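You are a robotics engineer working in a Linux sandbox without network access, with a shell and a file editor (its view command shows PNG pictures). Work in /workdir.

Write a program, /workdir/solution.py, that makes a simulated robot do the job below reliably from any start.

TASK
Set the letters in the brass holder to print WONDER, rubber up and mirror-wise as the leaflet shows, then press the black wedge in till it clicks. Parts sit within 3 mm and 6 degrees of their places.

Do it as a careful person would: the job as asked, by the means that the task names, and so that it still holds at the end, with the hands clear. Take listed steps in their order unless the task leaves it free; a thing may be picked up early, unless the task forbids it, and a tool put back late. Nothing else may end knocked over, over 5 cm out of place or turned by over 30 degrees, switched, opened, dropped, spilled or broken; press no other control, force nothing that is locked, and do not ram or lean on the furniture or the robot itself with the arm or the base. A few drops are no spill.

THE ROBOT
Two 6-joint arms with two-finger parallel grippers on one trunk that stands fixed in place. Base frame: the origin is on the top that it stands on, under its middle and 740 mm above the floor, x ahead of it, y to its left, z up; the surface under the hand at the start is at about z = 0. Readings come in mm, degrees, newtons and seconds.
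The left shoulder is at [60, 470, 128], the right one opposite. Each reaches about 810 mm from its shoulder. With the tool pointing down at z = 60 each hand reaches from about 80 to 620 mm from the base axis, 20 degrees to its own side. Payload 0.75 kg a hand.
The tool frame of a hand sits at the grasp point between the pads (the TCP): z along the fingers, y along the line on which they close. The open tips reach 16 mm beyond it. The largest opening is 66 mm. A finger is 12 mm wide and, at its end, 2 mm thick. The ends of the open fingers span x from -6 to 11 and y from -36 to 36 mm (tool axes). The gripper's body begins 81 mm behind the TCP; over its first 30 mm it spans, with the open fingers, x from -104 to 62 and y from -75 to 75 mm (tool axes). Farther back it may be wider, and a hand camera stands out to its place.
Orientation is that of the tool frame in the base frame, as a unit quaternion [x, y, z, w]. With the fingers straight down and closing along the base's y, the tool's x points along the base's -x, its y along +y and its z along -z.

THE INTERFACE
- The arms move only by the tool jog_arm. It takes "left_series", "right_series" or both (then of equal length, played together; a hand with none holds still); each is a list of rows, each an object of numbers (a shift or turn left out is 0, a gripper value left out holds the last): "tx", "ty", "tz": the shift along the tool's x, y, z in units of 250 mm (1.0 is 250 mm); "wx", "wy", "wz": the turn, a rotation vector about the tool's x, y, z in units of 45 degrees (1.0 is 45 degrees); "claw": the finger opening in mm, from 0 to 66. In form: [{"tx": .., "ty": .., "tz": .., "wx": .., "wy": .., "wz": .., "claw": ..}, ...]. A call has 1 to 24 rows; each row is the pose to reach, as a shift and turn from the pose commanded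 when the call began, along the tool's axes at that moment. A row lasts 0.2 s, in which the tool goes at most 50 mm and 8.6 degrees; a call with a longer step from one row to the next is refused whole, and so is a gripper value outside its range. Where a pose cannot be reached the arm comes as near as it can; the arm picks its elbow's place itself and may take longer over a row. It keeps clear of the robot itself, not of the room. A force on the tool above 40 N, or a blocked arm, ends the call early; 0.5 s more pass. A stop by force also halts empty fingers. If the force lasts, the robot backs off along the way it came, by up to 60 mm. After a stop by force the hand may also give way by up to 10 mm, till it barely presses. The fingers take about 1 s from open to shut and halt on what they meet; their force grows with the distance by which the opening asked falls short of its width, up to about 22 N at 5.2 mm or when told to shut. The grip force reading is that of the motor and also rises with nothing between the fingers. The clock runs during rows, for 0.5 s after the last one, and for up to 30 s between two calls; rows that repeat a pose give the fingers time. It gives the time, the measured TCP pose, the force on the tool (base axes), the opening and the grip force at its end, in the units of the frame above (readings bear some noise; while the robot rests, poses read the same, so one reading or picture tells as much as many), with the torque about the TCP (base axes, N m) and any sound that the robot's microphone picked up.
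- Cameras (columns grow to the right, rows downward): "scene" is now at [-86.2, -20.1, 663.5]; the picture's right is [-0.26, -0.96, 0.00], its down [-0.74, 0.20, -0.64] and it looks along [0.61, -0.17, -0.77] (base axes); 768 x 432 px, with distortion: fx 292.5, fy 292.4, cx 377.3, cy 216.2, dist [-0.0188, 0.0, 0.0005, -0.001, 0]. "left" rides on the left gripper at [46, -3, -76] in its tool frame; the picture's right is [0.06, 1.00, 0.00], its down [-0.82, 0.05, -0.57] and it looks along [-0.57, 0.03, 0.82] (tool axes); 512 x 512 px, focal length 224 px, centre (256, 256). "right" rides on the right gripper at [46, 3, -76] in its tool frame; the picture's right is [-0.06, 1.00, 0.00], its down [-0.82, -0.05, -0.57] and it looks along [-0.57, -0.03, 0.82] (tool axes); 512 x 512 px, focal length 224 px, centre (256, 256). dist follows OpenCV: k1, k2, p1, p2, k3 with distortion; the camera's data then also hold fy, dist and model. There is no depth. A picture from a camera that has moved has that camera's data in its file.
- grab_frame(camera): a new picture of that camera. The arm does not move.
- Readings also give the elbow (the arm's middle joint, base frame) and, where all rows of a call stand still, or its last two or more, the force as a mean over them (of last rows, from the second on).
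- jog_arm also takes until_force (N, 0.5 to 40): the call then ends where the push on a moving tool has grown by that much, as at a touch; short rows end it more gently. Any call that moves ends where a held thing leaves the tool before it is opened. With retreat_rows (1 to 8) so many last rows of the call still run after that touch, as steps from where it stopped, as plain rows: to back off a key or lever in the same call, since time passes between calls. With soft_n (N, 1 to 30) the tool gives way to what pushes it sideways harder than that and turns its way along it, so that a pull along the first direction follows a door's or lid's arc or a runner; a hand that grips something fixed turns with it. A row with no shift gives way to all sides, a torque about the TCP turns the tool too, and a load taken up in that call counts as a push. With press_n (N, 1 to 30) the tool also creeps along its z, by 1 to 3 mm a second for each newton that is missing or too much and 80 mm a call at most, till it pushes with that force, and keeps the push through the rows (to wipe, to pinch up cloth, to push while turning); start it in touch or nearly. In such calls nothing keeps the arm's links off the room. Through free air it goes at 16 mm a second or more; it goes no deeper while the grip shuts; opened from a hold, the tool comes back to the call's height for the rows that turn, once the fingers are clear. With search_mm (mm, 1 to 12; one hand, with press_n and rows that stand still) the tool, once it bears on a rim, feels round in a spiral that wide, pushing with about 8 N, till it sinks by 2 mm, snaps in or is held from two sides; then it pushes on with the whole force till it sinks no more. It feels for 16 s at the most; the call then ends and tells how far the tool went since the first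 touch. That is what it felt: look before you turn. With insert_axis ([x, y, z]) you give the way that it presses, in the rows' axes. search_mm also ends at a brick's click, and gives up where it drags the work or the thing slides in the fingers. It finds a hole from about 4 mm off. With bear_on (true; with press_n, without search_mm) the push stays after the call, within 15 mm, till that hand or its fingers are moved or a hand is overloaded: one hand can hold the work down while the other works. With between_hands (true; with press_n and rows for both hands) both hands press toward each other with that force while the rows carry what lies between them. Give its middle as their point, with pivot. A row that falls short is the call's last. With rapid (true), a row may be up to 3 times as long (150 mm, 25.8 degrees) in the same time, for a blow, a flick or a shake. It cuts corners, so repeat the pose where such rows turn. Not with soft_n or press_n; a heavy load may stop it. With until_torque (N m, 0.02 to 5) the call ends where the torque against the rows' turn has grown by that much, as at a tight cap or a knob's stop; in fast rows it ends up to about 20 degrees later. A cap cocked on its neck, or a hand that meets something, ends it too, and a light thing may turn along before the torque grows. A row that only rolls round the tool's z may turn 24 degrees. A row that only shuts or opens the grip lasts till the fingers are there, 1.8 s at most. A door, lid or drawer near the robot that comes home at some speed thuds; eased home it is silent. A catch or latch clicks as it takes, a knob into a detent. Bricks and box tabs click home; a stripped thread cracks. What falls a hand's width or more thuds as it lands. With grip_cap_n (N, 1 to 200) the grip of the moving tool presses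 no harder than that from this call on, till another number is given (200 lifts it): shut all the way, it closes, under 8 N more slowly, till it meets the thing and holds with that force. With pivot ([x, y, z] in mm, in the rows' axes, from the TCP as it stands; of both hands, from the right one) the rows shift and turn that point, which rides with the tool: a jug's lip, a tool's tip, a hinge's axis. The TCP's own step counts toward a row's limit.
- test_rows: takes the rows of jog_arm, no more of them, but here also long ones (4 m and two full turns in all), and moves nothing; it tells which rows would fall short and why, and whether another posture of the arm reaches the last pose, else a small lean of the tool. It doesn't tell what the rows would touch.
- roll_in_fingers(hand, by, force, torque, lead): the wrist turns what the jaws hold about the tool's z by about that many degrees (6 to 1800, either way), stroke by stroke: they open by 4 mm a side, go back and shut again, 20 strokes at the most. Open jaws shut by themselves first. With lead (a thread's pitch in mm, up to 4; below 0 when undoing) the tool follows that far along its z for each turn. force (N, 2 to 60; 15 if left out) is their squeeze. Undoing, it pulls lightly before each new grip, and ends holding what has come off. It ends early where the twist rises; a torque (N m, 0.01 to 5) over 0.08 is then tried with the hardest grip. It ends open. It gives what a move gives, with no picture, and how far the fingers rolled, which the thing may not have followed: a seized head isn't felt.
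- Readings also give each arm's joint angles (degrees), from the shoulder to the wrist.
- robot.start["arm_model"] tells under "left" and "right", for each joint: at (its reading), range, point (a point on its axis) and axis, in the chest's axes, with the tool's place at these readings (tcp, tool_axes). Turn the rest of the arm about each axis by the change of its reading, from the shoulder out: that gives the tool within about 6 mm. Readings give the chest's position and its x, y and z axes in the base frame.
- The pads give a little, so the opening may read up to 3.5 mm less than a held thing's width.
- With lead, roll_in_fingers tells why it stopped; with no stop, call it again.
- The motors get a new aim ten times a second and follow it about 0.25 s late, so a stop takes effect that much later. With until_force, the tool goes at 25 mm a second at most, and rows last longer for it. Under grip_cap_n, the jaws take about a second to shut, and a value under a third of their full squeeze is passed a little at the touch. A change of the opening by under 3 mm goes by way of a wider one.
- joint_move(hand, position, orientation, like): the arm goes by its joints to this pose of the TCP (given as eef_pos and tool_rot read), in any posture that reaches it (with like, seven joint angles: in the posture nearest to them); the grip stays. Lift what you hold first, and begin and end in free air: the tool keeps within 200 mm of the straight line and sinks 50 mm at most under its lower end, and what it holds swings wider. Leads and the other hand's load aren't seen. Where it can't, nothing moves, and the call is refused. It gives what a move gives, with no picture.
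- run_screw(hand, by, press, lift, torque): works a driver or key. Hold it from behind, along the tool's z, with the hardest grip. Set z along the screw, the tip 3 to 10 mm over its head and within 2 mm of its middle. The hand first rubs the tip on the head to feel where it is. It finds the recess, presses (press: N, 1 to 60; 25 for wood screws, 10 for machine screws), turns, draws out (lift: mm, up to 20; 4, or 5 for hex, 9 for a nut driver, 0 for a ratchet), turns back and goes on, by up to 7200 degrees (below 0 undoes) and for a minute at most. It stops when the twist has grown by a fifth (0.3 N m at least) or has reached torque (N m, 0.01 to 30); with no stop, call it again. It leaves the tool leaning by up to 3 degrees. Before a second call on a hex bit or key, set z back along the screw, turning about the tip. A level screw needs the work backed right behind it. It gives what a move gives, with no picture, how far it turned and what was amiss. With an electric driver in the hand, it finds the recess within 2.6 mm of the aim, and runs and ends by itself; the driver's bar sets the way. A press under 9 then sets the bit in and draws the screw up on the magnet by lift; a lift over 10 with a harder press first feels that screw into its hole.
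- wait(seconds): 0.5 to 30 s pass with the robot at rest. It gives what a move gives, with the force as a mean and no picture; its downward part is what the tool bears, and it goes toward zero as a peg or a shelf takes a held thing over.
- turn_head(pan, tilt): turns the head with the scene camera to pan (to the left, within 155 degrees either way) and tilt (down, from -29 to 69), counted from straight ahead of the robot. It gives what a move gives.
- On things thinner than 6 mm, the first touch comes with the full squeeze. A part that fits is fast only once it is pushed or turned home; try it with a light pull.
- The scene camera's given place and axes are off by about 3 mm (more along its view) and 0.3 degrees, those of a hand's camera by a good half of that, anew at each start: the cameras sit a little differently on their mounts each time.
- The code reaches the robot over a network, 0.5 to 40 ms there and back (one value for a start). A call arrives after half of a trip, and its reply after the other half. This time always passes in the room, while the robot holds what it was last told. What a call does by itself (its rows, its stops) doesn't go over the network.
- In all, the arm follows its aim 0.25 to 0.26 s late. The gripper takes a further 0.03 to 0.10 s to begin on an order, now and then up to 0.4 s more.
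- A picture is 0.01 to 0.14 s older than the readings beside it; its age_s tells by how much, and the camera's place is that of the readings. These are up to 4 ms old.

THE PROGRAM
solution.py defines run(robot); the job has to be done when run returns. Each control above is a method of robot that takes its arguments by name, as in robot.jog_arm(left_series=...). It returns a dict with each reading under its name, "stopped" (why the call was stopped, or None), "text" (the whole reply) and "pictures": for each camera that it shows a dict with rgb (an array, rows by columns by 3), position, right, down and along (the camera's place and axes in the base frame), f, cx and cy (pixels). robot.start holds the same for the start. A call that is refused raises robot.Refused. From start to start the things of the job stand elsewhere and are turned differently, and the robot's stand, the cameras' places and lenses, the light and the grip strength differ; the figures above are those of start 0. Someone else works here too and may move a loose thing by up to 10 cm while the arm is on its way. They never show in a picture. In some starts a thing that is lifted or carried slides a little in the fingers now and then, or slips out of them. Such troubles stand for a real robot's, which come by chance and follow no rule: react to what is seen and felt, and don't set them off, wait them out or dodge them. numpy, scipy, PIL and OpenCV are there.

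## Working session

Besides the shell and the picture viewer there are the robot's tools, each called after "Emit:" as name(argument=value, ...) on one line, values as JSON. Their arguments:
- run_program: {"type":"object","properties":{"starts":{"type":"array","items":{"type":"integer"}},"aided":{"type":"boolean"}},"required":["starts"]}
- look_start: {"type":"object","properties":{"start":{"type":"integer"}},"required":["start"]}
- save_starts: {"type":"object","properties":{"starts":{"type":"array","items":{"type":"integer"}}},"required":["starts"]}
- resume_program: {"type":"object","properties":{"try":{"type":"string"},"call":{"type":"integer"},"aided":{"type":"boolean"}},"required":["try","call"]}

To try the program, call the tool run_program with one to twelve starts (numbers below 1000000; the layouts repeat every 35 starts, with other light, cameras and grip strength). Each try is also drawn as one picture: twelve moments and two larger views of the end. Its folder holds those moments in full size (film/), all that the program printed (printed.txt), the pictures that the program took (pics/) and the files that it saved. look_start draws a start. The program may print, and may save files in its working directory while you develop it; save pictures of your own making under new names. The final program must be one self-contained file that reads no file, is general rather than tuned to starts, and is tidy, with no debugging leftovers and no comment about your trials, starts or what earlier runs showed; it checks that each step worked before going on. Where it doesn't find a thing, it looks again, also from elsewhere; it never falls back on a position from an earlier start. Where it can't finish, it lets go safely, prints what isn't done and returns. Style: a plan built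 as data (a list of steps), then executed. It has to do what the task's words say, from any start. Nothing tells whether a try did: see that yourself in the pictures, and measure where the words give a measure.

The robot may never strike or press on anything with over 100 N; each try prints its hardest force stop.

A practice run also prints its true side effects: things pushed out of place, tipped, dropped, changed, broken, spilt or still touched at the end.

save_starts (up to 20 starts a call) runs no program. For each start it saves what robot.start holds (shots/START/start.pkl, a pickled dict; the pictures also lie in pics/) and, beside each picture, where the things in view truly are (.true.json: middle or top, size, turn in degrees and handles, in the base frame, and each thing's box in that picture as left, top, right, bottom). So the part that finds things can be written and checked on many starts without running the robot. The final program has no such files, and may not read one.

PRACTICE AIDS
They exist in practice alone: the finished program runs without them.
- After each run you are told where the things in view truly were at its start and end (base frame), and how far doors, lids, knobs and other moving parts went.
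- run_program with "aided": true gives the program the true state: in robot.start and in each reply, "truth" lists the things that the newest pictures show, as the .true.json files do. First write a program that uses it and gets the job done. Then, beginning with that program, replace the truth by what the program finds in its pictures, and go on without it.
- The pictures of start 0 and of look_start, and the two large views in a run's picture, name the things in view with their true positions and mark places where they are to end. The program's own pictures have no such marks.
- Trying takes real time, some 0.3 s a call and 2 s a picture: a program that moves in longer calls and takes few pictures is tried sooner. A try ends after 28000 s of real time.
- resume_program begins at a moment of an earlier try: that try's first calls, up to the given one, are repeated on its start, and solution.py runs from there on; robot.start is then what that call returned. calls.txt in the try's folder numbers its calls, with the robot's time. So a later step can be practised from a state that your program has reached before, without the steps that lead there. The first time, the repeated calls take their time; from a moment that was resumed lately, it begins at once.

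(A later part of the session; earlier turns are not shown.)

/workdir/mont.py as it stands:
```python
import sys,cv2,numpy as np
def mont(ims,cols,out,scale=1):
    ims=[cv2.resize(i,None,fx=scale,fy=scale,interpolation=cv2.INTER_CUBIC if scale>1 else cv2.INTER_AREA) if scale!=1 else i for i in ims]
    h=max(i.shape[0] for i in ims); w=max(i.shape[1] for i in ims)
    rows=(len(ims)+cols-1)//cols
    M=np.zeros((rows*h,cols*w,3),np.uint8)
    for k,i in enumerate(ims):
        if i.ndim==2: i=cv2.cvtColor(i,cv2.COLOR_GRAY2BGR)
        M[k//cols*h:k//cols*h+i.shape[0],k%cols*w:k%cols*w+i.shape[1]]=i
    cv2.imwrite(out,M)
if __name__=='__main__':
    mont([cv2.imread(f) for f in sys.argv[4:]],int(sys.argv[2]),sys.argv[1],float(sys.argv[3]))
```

```bash
cd /workdir && cat parts/p3*.py parts/p4*.py
```

```text
# ---------------------------------------------------------------------------------------- the arm

NEARLY = np.array([0.12, 0.7, 0.2, 0, 0, 0])


class Arm:
    """One arm.  Poses given to it are true ones; it allows for its joints' offsets and friction."""

    def __init__(self, robot, hand):
        self.robot, self.hand, self.reply = robot, hand, robot.start
        self.command = self.reading()
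        self.mount = inverse(self.reading()) @ camera_pose(robot.start["pictures"][hand])
        self.mount_error = np.eye(4)
        self.offsets, self.doubt = np.zeros(6), np.eye(6) * 3.0 ** 2
        self.bias, self.heard, self.adrift = np.zeros(6), "", False

    def value(self, name):
        return self.reply[f"{self.hand}_{name}"]

    def reading(self):
        return pose(self.value("eef_pos"), Rotation.from_quat(self.value("tool_rot")).as_matrix())

    def axes(self, tool):
        return forward(self.hand, joints_for(self.hand, tool)).axes

    def to_true(self, tool, sign=1):
        return pose(tool[:3, 3], spin(sign * self.offsets @ self.axes(tool)) @ tool[:3, :3])

    def to_read(self, tool):
        near = self.to_true(tool, -1)
        return pose(tool[:3, 3], spin(-self.offsets @ self.axes(near)) @ tool[:3, :3])

    def tool(self):
        return self.to_true(self.reading())

    def learn(self, view, error, spread):
        """Refine the joints' offsets from the turn by which a view is off, and right the view."""
        axes = self.axes(view.reading).T
        self.doubt += np.eye(6) * 0.15 ** 2
        gain = self.doubt @ axes.T @ np.linalg.inv(axes @ self.doubt @ axes.T + spread)
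        self.offsets = self.offsets + gain @ error
        self.doubt -= gain @ axes @ self.doubt
        before = view.tool
        self.place(view)
        return view.tool @ inverse(before)

    def tilt_doubt(self):
        axes = self.axes(self.reading()).T[:2]
        return max(0.5, np.sqrt(np.trace(axes @ self.doubt @ axes.T) / 2))

    def place(self, view):
        view.tool = self.to_true(view.reading)
        view.camera = view.tool @ self.mount_error @ self.mount

    def look(self):
        picture = self.robot.grab_frame(camera=self.hand)["pictures"][self.hand]
        view = View(picture, np.eye(4))
        view.reading = camera_pose(picture) @ inverse(self.mount)
        self.place(view)
        view.hide_fingers(view.tool, self.value("grip_width"))
        return view

    def calibrate(self):
        """Find from the fingers' outline where the camera sits on the hand."""
        view, fingers = self.look(), Fingers(self.value("grip_width"))
        view.blind[:] = 0
        fits = [view.fit(fingers, view.tool @ shift(z=z), (0.05, 0.05, 0.05, 3, 3, 4),
                         (14, 10, 6, 6, 4, 3, 2, 2)) for z in (0, -3, 3)]
        fit = max(fits, key=lambda fit: fit.share)
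        if fit.share > 0.7:
            self.mount_error = inverse(fit.pose) @ view.tool @ self.mount_error
        return fit.share > 0.7

    def rows(self, commands, claw=None):
        """The arguments that give commanded poses to the robot, one to a row."""
        rows = []
        for change in inverse(self.command) @ commands:
            numbers = np.r_[change[:3, 3] / 250, spin_of(change) / 45]
            rows.append(dict(zip(("tx", "ty", "tz", "wx", "wy", "wz"), map(float, numbers))))
            if claw is not None:
                rows[-1]["claw"] = float(claw)
        return {f"{self.hand}_series": rows}

    def can_take(self, tool):
        """Whether the robot lets the hand come this close to the arm's own foot."""
        inward = (SHOULDER[self.hand] - carry(tool, [(0, 0, 0), (0, 0, -110)]))[:, :2]
        distance = np.linalg.norm(inward, axis=1)
        if distance.min() > 190:
            return True
        closer = shift(*2 * inward[0] / distance[0]) @ self.to_read(tool)
        return "no clear posture" not in self.robot.test_rows(**self.rows([closer]))["text"]

    def send(self, commands, claw=None, step=40):
        """Go through commanded poses in rows of at most this step; tells whether all were met."""
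        stops = []
        for a, b in zip([self.command, *commands], commands):
            count = 1 + int(max(np.linalg.norm((b - a)[:3, 3]) / step, angle_between(a, b) / 7.6))
            stops += [between(a, b, (i + 1) / count) for i in range(count)]
        for batch in np.array_split(stops, -(-len(stops) // 22)):
            self.reply = self.robot.jog_arm(**self.rows(batch, claw))
            self.command, self.heard = batch[-1], self.heard + str(self.reply.get("heard") or "")
            if self.reply["stopped"]:
                self.command = self.reading()
                raise Trouble(self.reply["stopped"])
            if "out of reach" in self.reply["text"]:
                self.command, self.adrift = self.lead(self.joints(), 0), True
                return False
        return True

    def grip(self, opening):
        self.send([self.command] * 2, opening)

    def aim(self, goal, now):
        """The joint angles for a goal; a heavy joint that is nearly there stays where it is."""
        goal, free = self.to_read(goal), np.ones(6, bool)
        wanted, weight = joints_for(self.hand, goal), np.array([1, 1, 1, 0.7, 0.7, 2.0])
        for group in ([1], [0, 2]):
            free[group] = abs(wanted - now)[group] > NEARLY[group]
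            wanted[~free] = now[~free]
            chain = forward(self.hand, wanted)
            levers = np.radians(np.cross(chain.axes, chain.tool[:3, 3] - chain.points))
            miss = np.r_[goal[:3, 3] - chain.tool[:3, 3], spin_of(goal @ inverse(chain.tool))]
            wanted[free] += np.linalg.lstsq((np.c_[levers, chain.axes][free] * weight).T,
                                            miss * weight, rcond=None)[0]
        return wanted, np.sign(wanted - now) * (abs(wanted - now) > 0.1)

    def lead(self, joints, ways):
        """The command that takes the joints to these angles against their friction."""
        points = forward(self.hand, joints).points - SHOULDER[self.hand]
        elbow, wrist = points[[2, 4]] @ spin((0, 0, joints[0]))[:, 0]
        load = (0.8 * elbow + 1.5 * wrist) / 1000
        lag = ways * np.array([0.15, 1.15 * load, 0.35, 0.25, 0.1, 0.3]) + (0, -load, 0.15, 0, 0, 0)
        lag[[2, 4]] += np.array([-0.4, 0.4]) * lag[1] * np.clip(2 * load - 0.8, 0, 1)
        return forward(self.hand, joints + lag + self.bias).tool

    def joints(self):
        return joints_for(self.hand, self.reading())

    def glide(self, goal, *before):
        """Go to a goal through free air, and note how far the joints stay behind."""
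        wanted, ways = self.aim(goal, self.joints())
        commands = [self.lead(*self.aim(tool, self.joints())) for tool in before]
        commands += [self.lead(wanted, ways)] * 2 + [self.lead(wanted, 0)]
        if self.send(commands, step=12):
            self.bias += 0.5 * np.clip(wanted - self.joints(), -0.6, 0.6) * (1, 0, 1, 1, 1, 1)

    def settle(self, goal, within, tries):
        """Glide to a goal again and again till the tool is there; gives the distance left."""
        for _ in range(tries):
            off = inverse(goal) @ self.tool()
            if max(np.linalg.norm(off[:3, 3]), *abs(spin_of(off)) / (1.2, 1.2, 0.6)) < within:
                break
            self.glide(goal)
        return np.linalg.norm((goal - self.tool())[:3, 3])

    def push(self, *goals):
        """Go slowly through goals that may lie beyond what the tool meets."""
        commands, now = [], self.joints()
        for goal in goals:
            now, ways = self.aim(goal, now)
            commands.append(self.lead(now, ways))
        self.send(commands, step=2)

    def follow(self, tools, claw=None):
        """Sweep through poses that lie close together."""
        self.bias[:] = 0
        commands = [self.lead(joints_for(self.hand, self.to_read(tool)), 0) for tool in tools]
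        if not self.send(commands, claw):
            raise Trouble(f"the {self.hand} arm falls short")
        if self.adrift:                          # rows that fell short left the command unknown
            self.reply = self.robot.joint_move(
                hand=self.hand, position=self.command[:3, 3].tolist(),
                orientation=Rotation.from_matrix(self.command[:3, :3]).as_quat().tolist(),
                like=self.value("joint angles"))
            self.adrift = False
# --------------------------------------------------------------------------------------- the room

BODY = np.array([[[-30, -75, -112], [30, 75, -81]], [[-106, -23, -135], [-30, 23, -81]],
                 [[30, -10, -90], [62, 10, -66]], [[-32, -32, -220], [32, 32, -112]]], float)
BODY += np.array([[-8], [8]])                    # boxes round the hand, with a margin
FIXED = np.array([(10, 0, z, 28) for z in range(0, 480, 30)]        # balls round the head's post
                 + [(*shoulder[:2], z, 62) for shoulder in SHOULDER.values() for z in (40, 110)]
                 + [(*shoulder[:2] + 82 * spin((0, 0, angle))[:2, 0], 3, 18)
                    for shoulder in SHOULDER.values() for angle in range(0, 360, 15)])
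RIM_BALLS = np.array([(x, y, RIM - 5, 5) for x in range(-72, 73, 6) for y in (-15, 15)]
                     + [(x, y, RIM - 5, 5) for x in (-72, 72) for y in (-8, 0, 8)], float)
LEAFLET_LEAN, LONGEST_SPAN = np.radians(36), 594.0
FINGERTIP = np.array([3.0, 0.0, 17.0])
TUMBLED = (turn(y=90), turn(x=90), turn(x=180))
GRASPS = sorted((abs(pitch) / 12 + abs(along) / 2 + abs(skew) * 0.6, pitch, along, skew)
                for pitch in (0, 12, -12, 24, -24, 34, -36, -48)
                for along in (0, 4, -4) for skew in (0, 15, -15, 30, -30))
TRAVEL_HEIGHT, LOOK_HEIGHT, LAST_LOOK = 100.0, 75.0, 26.0    # the last two: over a grasp
DETOUR = 7.0                                     # the cost of putting a piece down on the way


def finger_boxes(opening):
    one = np.array([[[-4, 0, 6], [10, 5, 18]], [[-7, 0, -6], [13, 12, 6]],
                    [[-15, 0, -30], [16, 24, -6]], [[-20, 0, -81], [20, 40, -30]]], float)
    one[..., 1] += opening / 2
    return np.concatenate([one, np.sort(one * (1, -1, 1), axis=1)])


def within_reach(hand, tool):
    """A pose drawn in toward the shoulder as far as the arm needs it."""
    wrist = tool[:3, 3] - HAND_LENGTH * tool[:3, 2] - SHOULDER[hand]
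    part = np.sqrt((LONGEST_SPAN - 4) ** 2 - wrist[2] ** 2) / np.hypot(*wrist[:2])
    return shift(*wrist[:2] * min(part - 1, 0)) @ tool


def lifted(hand, tool, height):
    """A pose higher up: plumb as far as the things on the table reach, then back along the tool."""
    plumb = np.clip(60 - tool[2, 3], 0, height)
    return within_reach(hand, shift(z=plumb) @ tool @ shift(z=(height - plumb) / tool[2, 2]))


def to_polar(hand, tool):
    """A pose as bearing and distance from the shoulder, height, heading and lean."""
    x, y, z = tool[:3, 3] - SHOULDER[hand]
    joints = joints_for(hand, tool)
    heading = np.degrees(np.arctan2(-tool[0, 1], tool[1, 1]))
    heading = joints[0] - joints[5] + wrap(heading - joints[0] + joints[5])
    lean = spin_of(inverse(turn(z=heading) @ DOWN) @ tool)
    return np.r_[np.degrees(np.arctan2(y, x)), np.hypot(x, y), z, heading, lean]


def sweep(hand, stops):
    """The poses of a sweep round the shoulder through polar stops."""
    tools = []
    for a, b in zip(stops, stops[1:]):
        length = np.linalg.norm((np.radians(b[0] - a[0]) * max(a[1], b[1]), *(b - a)[1:3]))
        count = 1 + int(max(length / 30, np.linalg.norm((b - a)[3:]) / 7))
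        for bearing, distance, z, heading, *lean in np.linspace(a, b, count + 1)[1:]:
            position = SHOULDER[hand] + spin((0, 0, bearing)) @ (distance, 0, z)
            tools.append(pose(position) @ turn(z=heading) @ DOWN @ turn(*lean))
    return tools


def sweeps(hand, start, goal):
    """Ways from one pose to another: the direct one, then ways over the open middle."""
    ends = to_polar(hand, start), to_polar(hand, goal)
    yield sweep(hand, ends)
    for z, turning in itertools.product((5, 100), (0, 1)):
        hubs = []
        for bearing, _, _, heading, *_ in ends:
            inward = np.clip(bearing, *sorted(-SIDE[hand] * np.array([20, 60])))
            hubs.append(np.r_[inward, 330, z, heading + turning * (inward - bearing), 0, 0, 0])
        yield sweep(hand, (ends[0], *hubs, ends[1]))


def grasp_width(name, hold):
    return np.ptp(SHAPES[name].corners @ hold[:3, 1])


def holds(name, piece):
    """The ways to take a piece from above, as (effort, the tool's pose in the piece's frame)."""
    corners = carry(piece, SHAPES[name].corners)
    x, y, _ = carry(piece, SHAPES[name].middle)
    z = max(corners[:, 2].max() - 7.4, corners[:, 2].min() + 11)
    for effort, pitch, along, skew in GRASPS:
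        for axis, side in itertools.product(np.argsort(abs(piece[2, :3]))[:2], (90, -90)):
            heading = np.degrees(np.arctan2(piece[1, axis], piece[0, axis])) + side + skew
            tip = upright(x, y, heading, z) @ shift(x=along) @ turn(y=pitch) @ DOWN @ shift(z=6)
            yield effort, inverse(piece) @ tip @ pose(-FINGERTIP)


def gripped(name, hold):
    """A hold after the fingers have squared the piece up and centred it between them."""
    middle, piece = SHAPES[name].middle, inverse(hold)
    piece = turned(piece, righting(piece, axis=1), middle)
    return inverse(shift(y=-carry(piece, middle)[1]) @ piece)


class Room:
    """What is known of the things on the table."""

    def __init__(self, arms):
        self.arms = arms
        self.wall, self.leaflet = -590.0, upright(430, -200, 0)
        self.holder = None
        self.row = []            # the pieces that are set
        self.pieces = {}         # the poses of the loose ones that have been told apart
        self.dropped = set()     # the pieces that may have tumbled
        self.spots = []          # where something small has been seen
        self.shades = []         # a raster over the table, what the head sees worst coming first

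    def on_table(self, points):
        x, y = points[..., 0], points[..., 1]
        return ((carry(inverse(self.leaflet), points)[..., 0] < -4) & (np.hypot(x, y) > 72)
                & (x > -40) & (y > self.wall + 8) & (y < 235))

    def in_holder(self, point, margin=0.0):
        if self.holder is None:
            return False
        x, y, _ = abs(carry(inverse(self.holder), point))
        return x < HOLDER_LENGTH / 2 + margin and y < HOLDER_WIDTH / 2 + margin

    def seat(self, name):
        return self.holder @ shift(slot(name), 0, FLOOR)

    def middle(self, name):
        return carry(self.pieces[name], SHAPES[name].middle)

    def map_bounds(self, view):
        """Find the dark foot of the side wall and the bright foot of the leaflet."""
        ys = np.arange(-700.0, -540.0)
        floor = np.stack(np.broadcast_arrays(np.arange(200.0, 460, 5)[:, None], ys, 0), -1)
        profile = np.median(view.sample(view.grey, floor), 0)
        self.wall = ys[np.argmax(gaussian_filter1d(profile, 14) - gaussian_filter1d(profile, 3))]
        places = nudges(upright(0, -200, 0), range(360, 620, 3), [0], range(-12, 13))
        line = np.array([(x, y, 0, 1) for y in range(-150, 151, 10) for x in (-5, 5)])
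        grey = view.sample(view.grey, np.einsum("nij,pj->npi", places[:, :3], line))
        step = np.minimum(grey[:, 1::2] - grey[:, ::2], 50).mean(1)
        self.leaflet = places[np.argmax(step - 0.05 * places[:, 0, 3])]

    def map_holder(self, view, table):
        """Find the holder, but not which way round it lies; tells whether it was found."""
        fits = []
        for pixels in view.blobs(table & (view.yellowness > 0.42), 80):
            (x, y), (a, b), yaw = cv2.minAreaRect(np.float32(view.drop(pixels, 15)[:, :2]))
            if max(a, b) > 80:
                places = nudges(upright(x, y, yaw + 90 * (b > a)), range(-40, 41, 4),
                                range(-9, 10, 3), range(-8, 9, 2))
                guess = view.best_outline(HOLDER, places, np.clip(view.yellowness, 0, 0.6))
                fits.append(view.fit(HOLDER, guess, (0.1, 0.1, 4, 6, 6, 0.5), (3, 2, 2)))
        fit = max(fits, key=lambda fit: fit.count, default=None)
        if fit is None or fit.share < 0.4:
            return False
        yaw = yaw_of(fit.pose)
        if self.holder is not None:
            yaw = yaw_of(self.holder) + wrap(yaw - yaw_of(self.holder), 180)
        self.holder = upright(*fit.pose[:2, 3], yaw)
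        return True

    def survey(self, view):
        """Take stock from the head's picture; tells whether the holder is in it."""
        self.map_bounds(view)
        table = self.on_table(view.ground()) & (view.blind == 0)
        found = self.map_holder(view, table)
        for pixels in itertools.chain(*view.things(table & ~self.holder_mask(view, 1), 12)):
            points = view.drop(pixels, 16)
            if np.ptp(points, axis=0).max() < 70:
                self.spots = self.spots_beyond(points.mean(0), 12) + [points.mean(0)]
        raster = np.array(list(itertools.product((90, 200, 310, 420), range(-520, 200, 130), [16])))
        around = np.array(list(itertools.product(range(-60, 61, 10), range(-60, 61, 10), [0])))
        light = view.sample(view.grey, raster[:, None] + around).mean(1)
        self.shades = [point for point in raster[np.argsort(light)]
                       if self.on_table(point) and np.hypot(*(point - SHOULDER["right"])[:2]) > 90]
        return found

    def holder_mask(self, view, margin):
        """The pixels that show the holder and the row in it."""
        mask = np.zeros_like(view.blind)
        if self.holder is not None:
            view.cover(mask, carry(self.holder, HOLDER.corners), margin)
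            for name in self.row:
                view.cover(mask, carry(self.seat(name), SHAPES[name].corners), margin)
        return mask > 0

    def rest_height(self, point):
        return FLOOR if self.in_holder(point, -8) else 0.0

    def read(self, view, tilt):
        """The loose stamps that stand in a hand's picture, as (letter, fit), the nearest first."""
        found = []
        for z in (0.0, FLOOR):
            for top, a, b in view.rubber_tops(z):
                point = carry(top, (0, 0, RUBBER_TOP))
                if self.on_table(point) and self.rest_height(point) == z and view.shows(point):
                    found.append(view.read_stamp(top, a, b, tilt))
        return sorted((stamp for stamp in found if stamp and stamp[0] not in self.row),
                      key=lambda stamp: apart(stamp[1].pose, view.camera))

    def notice(self, view, tilt):
        """Note what a hand's picture shows, and strike out what has gone.

        Gives the patches of wood that are no standing stamp.
        """
        seen, known = {}, np.uint8(self.holder_mask(view, 6))
        for letter, fit in self.read(view, tilt):
            seen[letter] = fit.pose
            view.cover(known, carry(fit.pose, SHAPES[letter].corners))
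        warm, dark = view.things(self.on_table(view.ground()) & (known == 0) & (view.blind == 0), 90)
        spots = [view.drop(pixels, 16).mean(0) for pixels in warm]
        for pixels in dark:
            spot, rests = view.drop(pixels, 16).mean(0), [np.eye(4)]
            if WEDGE not in self.row and view.shows(spot):
                rests += TUMBLED[:2] * (WEDGE in self.dropped)
                fit = view.make_out(WEDGE, pixels, rests, 0, tilt)
                if fit:
                    seen[WEDGE] = fit.pose
                    spots.append(spot)
        self.spots = [spot for spot in self.spots if not view.shows(spot, 20)]
        self.spots += [spot for spot in spots if view.shows(spot, 20)]
        for name in list(self.pieces):
            point = self.middle(name)
            if view.shows(point, 20) and all(np.linalg.norm(point - spot) > 24 for spot in spots):
                self.forget(name)
        for name, place in seen.items():
            self.note(name, place)
        return warm

    def note(self, name, place):
        point = carry(place, SHAPES[name].middle)
        rotation = turn(*righting(place)) @ pose(rotation=place[:3, :3])
        self.pieces[name] = SHAPES[name].resting(rotation, *point[:2], self.rest_height(point))

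    def spots_beyond(self, point, distance):
        return [spot for spot in self.spots if np.hypot(*(spot - point)[:2]) > distance]

    def strangers(self):
        """The spots at which no known piece stands."""
        return [spot for spot in self.spots if not self.in_holder(spot, 6) and all(
            np.hypot(*(spot - self.middle(name))[:2]) > 26 for name in self.pieces)]

    def forget(self, name):
        self.spots = self.spots_beyond(self.middle(name), 20)
        del self.pieces[name]

    def balls(self, without=None, holder=True):
        """Balls (x, y, z, radius) round all that stands about."""
        balls = [FIXED] + [[(*spot, 16)] for spot in self.strangers()]
        balls += [[(*self.middle(name), 16)] for name in self.pieces if name != without]
        if holder and self.holder is not None:
            balls.append(np.c_[carry(self.holder, RIM_BALLS[:, :3]), RIM_BALLS[:, 3]])
            balls += [[(*carry(self.seat(name), (0, 0, 21)), 10)] for name in self.row]
        return np.vstack(balls)

    def clearance(self, hand, tool, opening, balls):
        """How many mm a pose is from touching something or from the arm's limits."""
        joints = joints_for(hand, tool)
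        wrist = tool[:3, 3] - HAND_LENGTH * tool[:3, 2]
        limits = (LONGEST_SPAN - np.linalg.norm(wrist - SHOULDER[hand]), joints[4] - 14,
                  3 * np.min((joints - JOINT_RANGE[0], JOINT_RANGE[1] - joints)) - 24)
        crook = SHOULDER[hand][1] + 300 * np.prod(np.sin(np.radians(joints[:2])))
        boxes = np.concatenate([BODY, finger_boxes(opening)])
        local = carry(inverse(tool), balls[:, :3])[:, None]
        outside = np.maximum(np.maximum(boxes[:, 0] - local, local - boxes[:, 1]), 0)
        loose = (np.linalg.norm(outside, axis=-1) - balls[:, 3:]).min()
        corners = carry(tool, boxes[:, np.indices((2, 2, 2)).reshape(3, 8).T, range(3)])
        _, y, z = corners.reshape(-1, 3).T
        behind = carry(inverse(self.leaflet), corners)[..., 0].ravel()
        leaflet = z * np.sin(LEAFLET_LEAN) - behind * np.cos(LEAFLET_LEAN)
        other_job = np.minimum(np.maximum(235 - y, z - 60), np.maximum(275 - y, z - 145))
        return min(*limits, crook - self.wall - 42, loose, z.min(), y.min() - self.wall - 4,
                   leaflet.min(), other_job.min())

    def strain(self, hand, tools, opening, balls):
        """What it costs to bring the tool to these poses; infinite where it does not fit."""
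        least = np.inf
        for tool in tools:
            least = min(least, self.clearance(hand, tool, opening, balls))
            if least < -4:
                return np.inf
        if not all(map(self.arms[hand].can_take, tools)):
            return np.inf
        return max(0, 12 - least) / 8 + max(0, -least) * 2 + 0.5 * (hand == "left")

    def route(self, hand, start, goal, opening):
        """The poses of the first way to a goal that keeps clear of all things."""
        start, above = (lifted(hand, tool, max(0, TRAVEL_HEIGHT - tool[2, 3]))
                        for tool in (start, goal))
        balls, ways = self.balls(), []
        enough = min(12, *(self.clearance(hand, tool, opening, balls) for tool in (start, above)))
        for tools in sweeps(hand, start, above):
            least = min(self.clearance(hand, tool, opening, balls) for tool in tools)
            ways.append((least - 100 * (not all(map(self.arms[hand].can_take, tools))), tools))
            if ways[-1][0] > enough - 2:
                break
        return [start, *max(ways, key=lambda way: way[0])[1], goal]

    def viewpoint(self, arm, point, distance, headings=range(0, 360, 30)):
        """A hand and a pose from which its camera has a point in the clear part of its picture."""
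        balls, options, least, best = self.balls(), [], np.inf, None
        for hand, heading, pitch, aside in itertools.product(SIDE, headings, (0, 18, -18, -34),
                                                             (0, 60, -60)):
            tool = (pose(point) @ turn(z=heading) @ turn(y=pitch) @ DOWN
                    @ shift(0.09 * distance - 46, aside, 76 - distance))
            rolling = abs(joints_for(hand, tool)[5] - arm.joints()[5]) / 150
            effort = abs(pitch) / 12 + abs(aside) / 40 + (rolling if hand == arm.hand else 3)
            options.append((effort, hand, tool))
        for effort, hand, tool in sorted(options, key=lambda option: option[0]):
            if effort < least and (cost := effort + self.strain(hand, [tool], 60, balls)) < least:
                least, best = cost, (hand, tool)
        return best

    def table_strain(self, hand, name, piece, hold):
        tools = [piece @ hold, *(lifted(hand, piece @ hold, z) for z in (LAST_LOOK, LOOK_HEIGHT))]
        return self.strain(hand, tools, grasp_width(name, hold) + 13, self.balls(without=name))

    def seats(self, hand, name, hold):
        """The ways to set a piece that is held so, as (cost, its pose in the holder)."""
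        tip = carry(hold, FINGERTIP)
        if abs(hold[1, 1]) < 0.99 or hold[2, 2] > -0.79 or tip[2] < RIM - FLOOR + 1.5:
            return []
        balls, found = self.balls(without=name, holder=False), []
        for half in range(1 + (name in TWO_WAY)):
            seat = shift(slot(name), 0, FLOOR) @ turn(z=180 * half)
            tools = [self.holder @ shift(x, 0, z) @ seat @ hold for x, z in ((0, 0), (6, 36))]
            tools.append(lifted(hand, tools[0], 55))
            found.append((self.strain(hand, tools, DEPTH + 10, balls), seat))
        return [(cost, seat) for cost, seat in found if cost < np.inf]

    def free_places(self, name):
        """Roomy places on the table, the handiest first."""
        balls = self.balls(without=name)
        places = np.array(list(itertools.product(range(170, 420, 30), range(-390, 130, 30), [16])))
        room = (np.linalg.norm(places[:, None] - balls[:, :3], axis=-1) - balls[:, 3]).min(1)
        room = np.minimum(room, -carry(inverse(self.leaflet), places)[:, 0] - 40)
        cost = np.linalg.norm(places - (280, -130, 16), axis=1) - 4 * np.minimum(room, 75)
        return places[np.argsort(cost)][room[np.argsort(cost)] > 34]

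    def stopover(self, hand, name, hold, piece):
        """A pose on the table from which a piece that is held so is nearer to being set."""
        quarters = [turn(*hold[:3, 1] * 90 * count) for count in (0, 1, -1)]
        rests = [pose(rotation=(piece @ quarter)[:3, :3]) for quarter in quarters]
        rests = [turn(*righting(rest)) @ rest for rest in rests]
        rests = sorted((rest for rest in rests if (rest @ hold)[2, 2] < -0.55), key=lean_of)
        fitting = []
        for rest, (x, y, _) in itertools.product(rests[:1], self.free_places(name)):
            goals = [SHAPES[name].resting(turn(z=yaw) @ rest, x, y) for yaw in range(0, 360, 30)]
            costs = [self.table_strain(hand, name, goal, hold) for goal in goals]
            for i in np.argsort(costs)[:np.sum(np.less(costs, 1.6))]:
                fitting.append(goals[i])
                if lean_of(rest) > 45 or self.best_pick(name, goals[i], DETOUR - 3):
                    return goals[i]
        return fitting[0] if fitting else None

    def best_pick(self, name, piece, least=np.inf):
        """The hand and the hold that pick a piece up and bring it on at the least cost, if any."""
        best = None
        for effort, hold in itertools.takewhile(lambda way: way[0] < least, holds(name, piece)):
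            for hand in SIDE:
                cost = effort + self.table_strain(hand, name, piece, hold)
                if cost < least and lean_of(piece) < 45:
                    cost += min([DETOUR] + [effort + more for more, _ in self.seats(hand, name, hold)])
                elif cost < least:
                    cost += DETOUR if self.rights(piece, hold) else 2 * DETOUR
                if cost < least:
                    least, best = cost, (hand, hold)
        return best

    @staticmethod
    def rights(piece, hold):
        """Whether a quarter turn of the wrist brings a tumbled piece nearer to standing."""
        rests = (piece @ turn(*hold[:3, 1] * angle) for angle in (90, -90))
        return any(lean_of(rest) < lean_of(piece) - 45 and (rest @ hold)[2, 2] < -0.55
                   and (rest @ hold)[2, 0] > -0.84 for rest in rests)
```

```bash
cd /workdir && cat parts/p5*.py
```

```text
# ---------------------------------------------------------------------------------------- the job

HOVER = 58.0                                     # a carried piece's foot over the holder's base
ENTRY_SIDE, ENTRY_ROLL = 3.5, 5.0                # a piece enters with one edge of its foot first
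ATTEMPTS = 7


class Job:
    def __init__(self, robot):
        self.robot, self.arms = robot, {hand: Arm(robot, hand) for hand in SIDE}
        self.room, self.arm = Room(self.arms), self.arms["left"]
        self.held, self.hold = None, None        # the piece in the hand, and the tool's pose on it
        self.entry = 1                           # the side of the channel to enter from
        self.stale = False                       # whether things may have moved since the survey

    # ------------------------------------------------------------------------------------ moving

    def travel(self, goal, claw=None):
        arm = self.arm
        opening = max(arm.value("grip_width"), claw or 0)
        arm.follow(self.room.route(arm.hand, arm.tool(), goal, opening), claw)
        self.check_grip()

    def rise(self, height):
        tool = self.arm.tool()
        self.arm.glide(lifted(self.arm.hand, tool, height), lifted(self.arm.hand, tool, height / 2))

    def park(self):
        home = upright(395, SHOULDER[self.arm.hand][1], 0, 230) @ DOWN
        if apart(home, self.arm.tool()) > 30:
            self.travel(home)

    def use(self, hand):
        """Give the table to one arm."""
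        if hand != self.arm.hand:
            self.park()
            self.arm = self.arms[hand]

    def release(self):
        """Ease off, let go and lift the hand away."""
        self.arm.glide(self.arm.tool())
        self.held, opening = None, self.arm.value("grip_width") + 13
        self.arm.grip(min(opening, 66))
        self.rise(55)

    def check_grip(self):
        if self.held and self.arm.value("grip_width") < grasp_width(self.held, self.hold) - 7:
            raise Trouble(f"the {self.held} has left the fingers")

    # ----------------------------------------------------------------------------------- looking

    def survey(self):
        """Look over the table with the head, the arms out of the way."""
        self.park()
        for pan, tilt in ((-20, 62), (0, 66), (-40, 58)):
            self.robot.turn_head(pan=pan, tilt=tilt)
            picture = self.robot.grab_frame(camera="scene")["pictures"]["scene"]
            if self.room.survey(View(picture, camera_pose(picture))):
                self.stale = False
                return
        raise Trouble("the holder is not in sight")

    def level(self, view, place, spread):
        """Learn the hand's tilt from a thing that lies flat; gives that thing's true pose."""
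        spread = place[:3, :3] @ np.diag(np.square(spread)) @ place[:3, :3].T
        return self.arm.learn(view, righting(place), spread) @ place

    def study(self):
        """Take a picture with the hand and note the loose pieces in it."""
        view = self.arm.look()
        for _, fit in self.room.read(view, self.arm.tilt_doubt())[:1]:
            distance = np.linalg.norm(view.camera[:3, 3] - carry(fit.pose, (0, 0, RUBBER_TOP)))
            if distance < 200:
                self.level(view, fit.pose, ((distance / 140) ** 2, (distance / 140) ** 2, 100))
        return view, self.room.notice(view, self.arm.tilt_doubt())

    def visit(self, point, distance=160, **options):
        """Bring a hand's camera over a point; tells whether that can be done."""
        found = self.room.viewpoint(self.arm, point, distance, **options)
        if found:
            self.use(found[0])
            self.travel(found[1], 60)
        return bool(found)

    def find(self, name):
        """Look at one unknown thing after the other, and then all over, till a piece is found."""
        room = self.room
        for thorough in (False, False, True):
            if name in room.pieces:
                return
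            if self.stale:
                self.survey()
            visited, fallen, shades = [], [], room.shades * thorough
            while name not in room.pieces:
                spots = [spot for spot in room.strangers()
                         if all(np.linalg.norm(spot - done) > 20 for done in visited)]
                if not spots and (fallen or not shades):
                    break
                spots.sort(key=lambda spot: (spot[1] > 150, apart(pose(spot), self.arm.tool())))
                visited.append((spots or shades).pop(0))
                if self.visit(visited[-1] + (0, 0, 12)):
                    view, patches = self.study()
                    fits = [view.make_out(name, pixels, TUMBLED, 0, self.arm.tilt_doubt())
                            for pixels in patches * (name in room.dropped - {WEDGE})
                            if view.shows(view.drop(pixels, 12).mean(0), 15)]
                    fallen += filter(None, fits)
            if name not in room.pieces and fallen:
                room.note(name, max(fallen, key=lambda fit: fit.share).pose)
            self.stale = name not in room.pieces
        if name not in room.pieces:
            raise Trouble(f"the {name} is nowhere to be seen")

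    def sight_piece(self, view, name, guess):
        """The exact pose of a loose piece that lies about where it is thought to."""
        shape, colour = SHAPES[name], -view.grey if name == WEDGE else np.clip(view.warmth, 0, 0.5)
        if self.room.in_holder(guess[:3, 3]):
            shape, colour = TOPS[name], colour if name == WEDGE else view.redness
        guess = view.best_outline(shape, nudges(guess, *[np.linspace(-6, 6, 9)] * 2, [0]), colour)
        fit = view.fit(shape, guess, spread_of(guess, self.arm.tilt_doubt()), (4, 3, 2, 2))
        if fit.share < 0.6 or fit.count < 8:
            raise Trouble(f"the {name} is not where it was")
        doubt = 1 if shape is SHAPES[name] else 4
        piece = self.level(view, fit.pose, doubt + 100 * np.round(abs(fit.pose[2, :3])))
        return turned(piece, righting(piece), SHAPES[name].middle + 9 * piece[2, :3])

    def sight_hold(self, view, on_brass=False):
        """See how the piece sits in the fingers."""
        free = abs(self.hold[:3, 1])
        fit = view.fit(SHAPES[self.held], view.tool @ inverse(self.hold),
                       np.r_[1 + 5 * free, 3 - 2.3 * free], on_brass=on_brass)
        if fit.share < 0.55:
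            raise Trouble(f"the {self.held} does not sit right in the fingers")
        hold = inverse(fit.pose) @ view.tool
        slid = np.linalg.norm((inverse(hold) - inverse(self.hold))[:3, 3])
        if not on_brass or slid > 2 or angle_between(hold, self.hold) > 3:
            self.hold = hold

    def sight_holder(self, view, search=True):
        """Find the holder in a hand's picture; a search needs one of its ends in view."""
        room, blind, tilt = self.room, view.blind.copy(), self.arm.tilt_doubt()
        guess = room.holder
        if self.held:
            view.cover(blind, carry(view.tool @ inverse(self.hold), SHAPES[self.held].corners))
        if search:
            places = nudges(guess, range(-30, 31, 3), range(-24, 25, 3), range(-9, 10, 3))
            guess = view.best_outline(HOLDER, places, np.clip(view.yellowness, 0, 0.5), blind, 4)
        else:
            for end in HOLDER.corners[np.argsort(HOLDER.corners[:, 0])].reshape(2, 4, 3):
                view.cover(blind, carry(guess, end), 8)
        for name in room.row:
            view.cover(blind, carry(guess @ shift(slot(name), 0, FLOOR), SHAPES[name].corners))
        fit = view.fit(HOLDER, guess, (0.3 * tilt, tilt, 5, 5 if search else 0.5, 5, 5),
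                       (8, 6, 4, 3, 2, 2), blind)
        if fit.share < 0.65 or fit.count < 20 or search and fit.across < 4:
            raise Trouble("the holder is not where it was")
        holder = self.level(view, fit.pose, (100, 1.0 + 2 * (fit.count < 60), 100))
        near = np.clip(carry(inverse(holder), view.camera[:3, 3])[0], -60, 60)
        room.holder = turned(holder, righting(holder), (near, 0, RIM))

    def view_holder(self):
        """A picture of the whole holder from above."""
        headings = yaw_of(self.room.holder) + np.array([90, -90, 65, -65, 115, -115])
        if not self.visit(carry(self.room.holder, (0, 0, RIM)), 190, headings=headings):
            raise Trouble("no hand gets over the holder")
        view = self.arm.look()
        self.sight_holder(view)
        return view

    def misplaced(self, view):
        """The letters of the row that a picture shows to be missing or out of place."""
        wrong = []
        for letter in self.room.row[:ROW.index(WEDGE)]:
            seat = self.room.seat(letter)
            if view.shows(carry(seat, (0, 0, GLYPH_TOP)), 9):
                places = nudges(seat, np.arange(-4, 8, 0.5), (-1.5, 0, 1.5), [0])
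                match, place = max(((view.reads(letter, place), place) for place in places),
                                   key=lambda pair: pair[0])
                if match < 0.55 or carry(inverse(seat), place[:3, 3])[0] > 3.6:
                    wrong.append(letter)
        return wrong

    # ---------------------------------------------------------------------------------- handling

    def pick(self, name):
        self.find(name)
        room, planned = self.room, self.room.pieces[name]
        way = room.best_pick(name, planned)
        if way is None:
            room.forget(name)
            raise Trouble(f"no hand gets at the {name}")
        hand, hold = way
        self.use(hand)
        arm, width = self.arm, grasp_width(name, hold)
        self.travel(lifted(hand, planned @ hold, LOOK_HEIGHT), width + 13)
        view, _ = self.study()
        if name not in room.pieces:
            raise Trouble(f"the {name} is no longer there")
        piece = room.pieces[name]
        if name in TWO_WAY and angle_between(piece, planned) > 90:
            piece = piece @ turn(z=180)
        if (apart(piece, planned) > 30 or angle_between(piece, planned) > 20
                or room.table_strain(hand, name, piece, hold) == np.inf):
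            return
        piece = self.sight_piece(view, name, piece)
        arm.settle(shift(z=LAST_LOOK) @ piece @ hold, 2.5, 2)
        piece = self.sight_piece(arm.look(), name, piece)
        if arm.settle(piece @ hold, 1.3, 4) > 4.5:
            raise Trouble(f"the fingers do not get round the {name}")
        self.held, self.hold = name, gripped(name, inverse(piece) @ arm.tool())
        room.forget(name)
        arm.grip(0)
        self.check_grip()
        self.rise(60)
        self.check_grip()
        self.sight_hold(arm.look())

    def put_down(self):
        """Stand the held piece on a free part of the table, from where it can be set."""
        arm, name = self.arm, self.held
        goal = self.room.stopover(arm.hand, name, self.hold, arm.tool() @ inverse(self.hold))
        if goal is None:
            raise Trouble(f"there is no room to put the {name} down")
        self.travel(lifted(arm.hand, goal @ self.hold, 45))
        self.sight_hold(arm.look())
        arm.settle(shift(z=7) @ goal @ self.hold, 2, 3)
        arm.push(shift(z=-3) @ goal @ self.hold)
        self.check_grip()
        self.room.note(name, goal)
        self.release()

    def lookout(self, tool):
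        """The least shift along the holder that has the camera look out over one of its ends."""
        arm, holder, options = self.arm, self.room.holder, []
        ends = carry(holder, [(x * HOLDER_LENGTH / 2, 0, RIM) for x in (-1, 1)])
        for x in range(-90, 91, 5):
            place = within_reach(arm.hand, shift(*x * holder[:3, 0]) @ tool)
            _, down, along = carry(inverse(place @ arm.mount), ends).T
            off_centre = abs(np.degrees(np.arctan2(down, along)) + 33).min()
            eye = carry(inverse(holder) @ place, arm.mount[:3, 3])
            beyond = max(0, abs(eye[0]) + 6 - HOLDER_LENGTH / 2)
            options.append((max(off_centre, 10) + beyond / 2 + abs(x) / 25, place))
        return next((place for _, place in sorted(options, key=lambda option: option[0])
                     if self.room.strain(arm.hand, [place], DEPTH, FIXED) < 2.5), tool)

    def insert(self):
        """Lower the held piece into the channel and close it up to the row."""
        arm, room, name = self.arm, self.room, self.held
        _, seat = min(room.seats(arm.hand, name, self.hold), key=lambda option: option[0])
        gap = 0.7 if name == WEDGE else 6.0

        def at(z, y=0.0, roll=0.0, x=gap):
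            foot = shift(slot(name) + x, self.entry * y, z) @ turn(x=self.entry * roll)
            return room.holder @ foot @ pose(rotation=seat[:3, :3]) @ self.hold

        def look(search):
            view = arm.look()
            self.sight_hold(view, on_brass=True)
            self.sight_holder(view, search)

        self.travel(self.lookout(at(HOVER)))
        look(True)
        if not room.seats(arm.hand, name, self.hold):
            return
        arm.settle(at(HOVER - 8), 2, 2)
        arm.settle(at(RIM + 5, ENTRY_SIDE, ENTRY_ROLL), 2, 2)
        look(False)
        arm.settle(at(RIM + 4, ENTRY_SIDE, ENTRY_ROLL), 1, 5)
        arm.push(at(RIM - 4, ENTRY_SIDE, ENTRY_ROLL))
        arm.push(at(RIM - 5, -1.5, ENTRY_ROLL))
        arm.push(at(RIM - 8, -1))
        if self.foot()[2] > RIM - 3:
            self.entry = -self.entry
            raise Trouble(f"the {name} does not enter the channel")
        arm.push(at(FLOOR - 2))
        floor = self.foot()[2]
        for beyond in (4, 8, 12) * (name != WEDGE):
            if self.foot()[0] > slot(name) + 0.5:
                arm.push(at(floor + 0.7, x=self.foot()[0] - slot(name)), at(floor + 0.7, x=-beyond))
        self.check_grip()
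        if self.foot()[2] > FLOOR + (7 if name == WEDGE else 3.5):
            raise Trouble(f"the {name} does not go down")
        self.release()
        room.row.append(name)

    def foot(self):
        """Where the held piece's foot is in the holder's frame."""
        return (inverse(self.room.holder) @ self.arm.tool() @ inverse(self.hold))[:3, 3]

    def recover(self):
        """Get the hand into free air, and make sure of what it holds."""
        self.stale = True
        if self.held and self.arm.value("grip_width") < grasp_width(self.held, self.hold) - 7:
            self.room.dropped.add(self.held)
            self.held = None
        if self.arm.tool()[2, 3] < 80:
            self.rise(90 - self.arm.tool()[2, 3])

    # ------------------------------------------------------------------------------------- steps

    def take_stock(self):
        """Clear the view, find the holder and see which of its ends takes the wedge."""
        for hand in SIDE:
            self.use(hand)
            self.park()
            if not self.arm.calibrate():
                raise Trouble(f"the {hand} camera does not show its fingers")
        self.survey()
        view = self.view_holder()
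        patch = np.array(list(itertools.product(range(-4, 5), range(-4, 5), [FLOOR])))
        plain, marked = (view.sample(view.channels[..., YELLOW], carry(
            self.room.holder, patch + (x, 0, 0))).mean() for x in (-MARK, MARK))
        if min(plain, marked) > 0.6 * max(plain, marked):
            raise Trouble("the wedge's place does not show in the holder")
        if plain < marked:
            self.room.holder = self.room.holder @ turn(z=180)

    def set_piece(self, name):
        """Bring the row as far as this piece, and see that it is right."""
        room = self.room
        for _ in range(16):
            if self.stale:
                self.survey()
            if name in room.row:
                return self.check_row()
            if not self.held:
                self.pick(ROW[len(room.row)])
            elif room.seats(self.arm.hand, self.held, self.hold):
                self.insert()
            else:
                self.put_down()
        raise Trouble(f"the {name} cannot be brought to the holder")

    def check_row(self):
        view = self.view_holder()
        for letter in self.misplaced(view)[:1]:
            for name in self.room.row[ROW.index(letter):]:
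                self.room.note(name, self.room.seat(name))
            del self.room.row[ROW.index(letter):]
            raise Trouble(f"the {letter} is not in its place")

    def press_wedge(self):
        """Press on the wedge with the shut fingers, a little harder each time, till it clicks."""
        room = self.room
        top = room.holder @ shift(slot(WEDGE), 0, FLOOR + WEDGE_TOP)
        options = []
        for hand, heading, pitch in itertools.product(SIDE, (0, 180), (0, 12, -12, 24, -24)):
            hold = turn(z=heading) @ turn(y=pitch) @ DOWN @ pose(-FINGERTIP)
            strain = room.strain(hand, [shift(z=z) @ top @ hold for z in (0, 40)], 0, FIXED)
            options.append((strain + abs(pitch) / 6 + (hand != self.arm.hand), hand, hold))
        _, hand, hold = min(options, key=lambda option: option[0])
        self.use(hand)
        arm = self.arm

        def at(z):
            return room.holder @ shift(slot(WEDGE), 0, FLOOR + WEDGE_TOP + z) @ hold

        self.travel(self.lookout(at(36)), 0)
        self.sight_holder(arm.look())
        arm.settle(at(20), 2, 2)
        arm.settle(at(8), 1, 4)
        arm.heard = ""
        for depth in np.arange(0, 26, 1.5):
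            try:
                arm.push(at(-depth))
            except Trouble:
                break
            if "snap" in arm.heard:
                break
        if "snap" not in arm.heard:
            raise Trouble("the wedge does not click")
        self.rise(50)

    def let_go(self):
        """Leave off safely: nothing in the hand, and the hand out of the way."""
        for action in (self.recover, self.put_down, self.park):
            try:
                if self.held or action != self.put_down:
                    action()
            except (Trouble, self.robot.Refused) as trouble:
                print(f"While letting go: {trouble}.")


Step = namedtuple("Step", "words action arguments", defaults=[()])
PLAN = [
    Step("find the holder and the wedge's place in it", Job.take_stock),
    *(Step(f"set the {name}", Job.set_piece, (name,)) for name in ROW),
    Step("press the wedge in till it clicks", Job.press_wedge),
    Step("check the row", Job.check_row),
    Step("take the hands away", Job.park),
]


def carry_out(job, step):
    """Try a step until it has worked; tells whether it has."""
    for attempt in range(ATTEMPTS):
        try:
            if attempt:
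                job.recover()
            step.action(job, *step.arguments)
            return True
        except (Trouble, job.robot.Refused) as trouble:
            print(f"Trying to {step.words}: {trouble}.")
    return False


def run(robot):
    job = Job(robot)
    for number, step in enumerate(PLAN):
        if not carry_out(job, step):
            job.let_go()
            print("Not done: " + "; ".join(left.words for left in PLAN[number:]) + ".")
            return
    print("WONDER is set and the wedge has clicked.")
```

```bash
cd /workdir && cat harness.py && cat mk.sh ed.py pic.py
```

```text
# ======================= DEV HARNESS =======================
import os, sys, pickle, time, traceback
np.set_printoptions(suppress=True, precision=1, linewidth=200)
NAMES={c:f'letter {c.lower()} stamp' for c in 'WONDERAS'}; NAMES['wedge']='locking wedge'; NAMES['holder']='brass letter holder'
class Logged:
    def __init__(s,r): s.r=r; s.start=r.start; s.Refused=r.Refused; s.log=[]; s.n=0; s.last=r.start; s.truth={}; s.hook=None; s.take(r.start)
    def take(s,out):
        for t in out.get('truth') or []: s.truth[t['name']]=t
    def __getattr__(s,name):
        def f(**k):
            if s.hook: s.hook(name,k)
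            out=getattr(s.r,name)(**k); s.n+=1
            if name=='grab_frame': say('  pic',max(os.listdir('pics'),key=lambda f:int(f.split('_')[0])) if os.path.isdir('pics') else '') if 0 else None
            if 'clock' in out: s.last=out
            if name=='grab_frame': s.take(out)
            if name!='test_rows' and 'short' in out['text']: say('SHORT',[l for l in out['text'].splitlines() if 'short' in l])
            if 'leant' in out['text']: say('LEANT',[l for l in out['text'].splitlines() if 'leant' in l])
            if out.get('heard'): say('HEARD',out['heard'],out.get('right_force'),out.get('left_force'))
            if out.get('stopped'): say('STOP',out['stopped'])
            s.log.append((s.n,name,k,{a:b for a,b in out.items() if a!='pictures'})); return out
        return f
R=None; OUT=None; DEPTHS=[0]
def say(*a): print('%3d %5.0f'%(R.n,R.last['clock']),' '*DEPTHS[0],*a,file=OUT,flush=True)
def tpose(name):
    t=R.truth.get(NAMES[name]); return t and upright(*t['centre'][:2],t['yaw'],t['foot_top_z'][0])
def trel(name):
    h,p=tpose('holder'),tpose(name)
    if h is None or p is None: return ''
    return 'TRUE %s dxyz %s yaw %.0f tilt %s'%(name,carry(inverse(h),p[:3,3])-(slot(name),0,0),wrap(yaw_of(p)-yaw_of(h),180 if name in TWO_WAY else 360),R.truth[NAMES[name]]['tilt'])
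def desc(m): return '%s %s'%(m[:3,3],spin_of(m))
def trace(cls,name,after=None,before=None):
    f=getattr(cls,name)
    def g(s,*a,**k):
        if before: say(name,before(s,*a,**k))
        DEPTHS[0]+=bool(before)
        try: r=f(s,*a,**k)
        except Trouble as t:
            if before: say('!!',name,t)
            raise
        finally: DEPTHS[0]-=bool(before)
        if after: say(name,'->',after(s,r,*a,**k))
        return r
    setattr(cls,name,g); return g
def pieces(j): return ' '.join('%s(%d,%d,%d%s)'%(n,p[0,3],p[1,3],yaw_of(p),',L%d'%lean_of(p) if lean_of(p)>5 else '') for n,p in j.room.pieces.items())+' strangers '+str([tuple(np.int32(s[:2]).tolist()) for s in j.room.strangers()])
def rel(j): 
    if not j.held: return desc(j.room.holder)
    m=inverse(j.room.holder)@j.arm.tool()@inverse(j.hold); return 'piece %s %s'%(m[:3,3]-(slot(j.held),0,0),spin_of(m))
def install():
    trace(Job,'pick',before=lambda j,n:n,after=lambda j,r,n:'%s %s w %.1f hold %s'%(j.held,j.arm.hand,j.arm.value('grip_width'),j.held and desc(j.hold)))
    trace(Job,'put_down',before=lambda j:j.held,after=lambda j,r:pieces(j))
    trace(Job,'insert',before=lambda j:j.held)
    trace(Job,'survey',after=lambda j,r:pieces(j)+' H '+desc(j.room.holder))
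    trace(Job,'study',after=lambda j,r:pieces(j)+' off '+str(j.arm.offsets))
    trace(Job,'sight_piece',after=lambda j,r,v,n,g:desc(r)+' true '+(desc(tpose(n)) if tpose(n) is not None else ''))
    trace(Job,'sight_holder',after=lambda j,r,*a:rel(j)+' '+(trel(j.held) if j.held else ''))
    trace(Job,'misplaced',after=lambda j,r,v:str(r)+' '+trel(j.room.row[-1]))
    trace(Job,'recover',before=lambda j:'')
    f=View.fit
    def fit(s,shape,guess,spread,*a,**k):
        r=f(s,shape,guess,spread,*a,**k); c=sys._getframe(1).f_code.co_name
        if c.startswith('sight') or c=='make_out': say('  fit',c,'%.2f n%d a%d'%r[1:],desc(inverse(guess)@r.pose))
        return r
    View.fit=fit
    p=Arm.push
    def push(s,*goals):
        try: p(s,*goals)
        finally:
            j=JOB[0]; say('  push',rel(j) if j.held else (inverse(j.room.holder)@s.tool())[:3,3],'F',j.room.holder[:3,:3].T@s.value('force'),'w',s.value('grip_width'))
    Arm.push=push
    st=Arm.settle
    def settle(s,goal,within,tries):
        n=R.n; d=st(s,goal,within,tries)
        if d>within: say('  settle left %.1f of %.1f after %d'%(d,within,R.n-n))
        return d
    Arm.settle=settle
    i=Job.__init__
    def init(s,r): i(s,r); JOB.append(s)
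    Job.__init__=init
JOB=[]
_run=run
def run(robot):
    global R,OUT
    R=Logged(robot); OUT=open('res.txt','w'); install()
    if 'sabotage' in globals(): sabotage(R)
    t=time.process_time()
    try: _run(R)
    finally:
        pickle.dump((R.start,R.log),open('log.pkl','wb'))
        print('calls',R.n,'clock',R.last['clock'],'cpu %.0f'%(time.process_time()-t))
#!/bin/bash
# mk.sh [extra]: dev solution = core + harness (+ sabotage file)
cd /workdir && python3 build.py && cat core.py harness.py $1 > solution.py && python3 -c "import ast;ast.parse(open('solution.py').read())"
def sub(path, old, new):
    path='parts/'+path+'.py' if '.' not in path else path
    s=open(path).read(); assert s.count(old)==1,(path,old,s.count(old)); open(path,'w').write(s.replace(old,new))
def cut(path, start, end, new):
    path='parts/'+path+'.py' if '.' not in path else path
    s=open(path).read(); assert s.count(start)==1,(start,s.count(start)); a=s.index(start); b=s.index(end,a+1) if end else len(s)
    open(path,'w').write(s[:a]+new+s[b:])
# pic.py run n1 n2 ... : montage of the pictures taken by those call numbers
import sys,pickle,glob,cv2
from mont import mont
def files(run):
    st,log=pickle.load(open(f'runs/{run}/log.pkl','rb'))
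    fs=sorted((f for f in glob.glob(f'runs/{run}/pics/*.png') if not f.split('/')[-1].startswith('000')),key=lambda f:int(f.split('/')[-1].split('_')[0]))
    ns=[l[0] for l in log if l[1]=='grab_frame']; assert len(ns)==len(fs),(len(ns),len(fs))
    return dict(zip(ns,fs))
if __name__=='__main__':
    F=files(sys.argv[1]); ims=[]
    for n in sys.argv[2:]:
        k=max(k for k in F if k<=int(n)); im=cv2.imread(F[k]); im=im[:340] if im.shape[0]==512 else im; cv2.putText(im,str(k),(5,20),0,0.7,(0,255,0),2); ims.append(im)
    mont(ims,min(3,len(ims)),'my/m1.png',1 if len(ims)>2 else 1.5)
```

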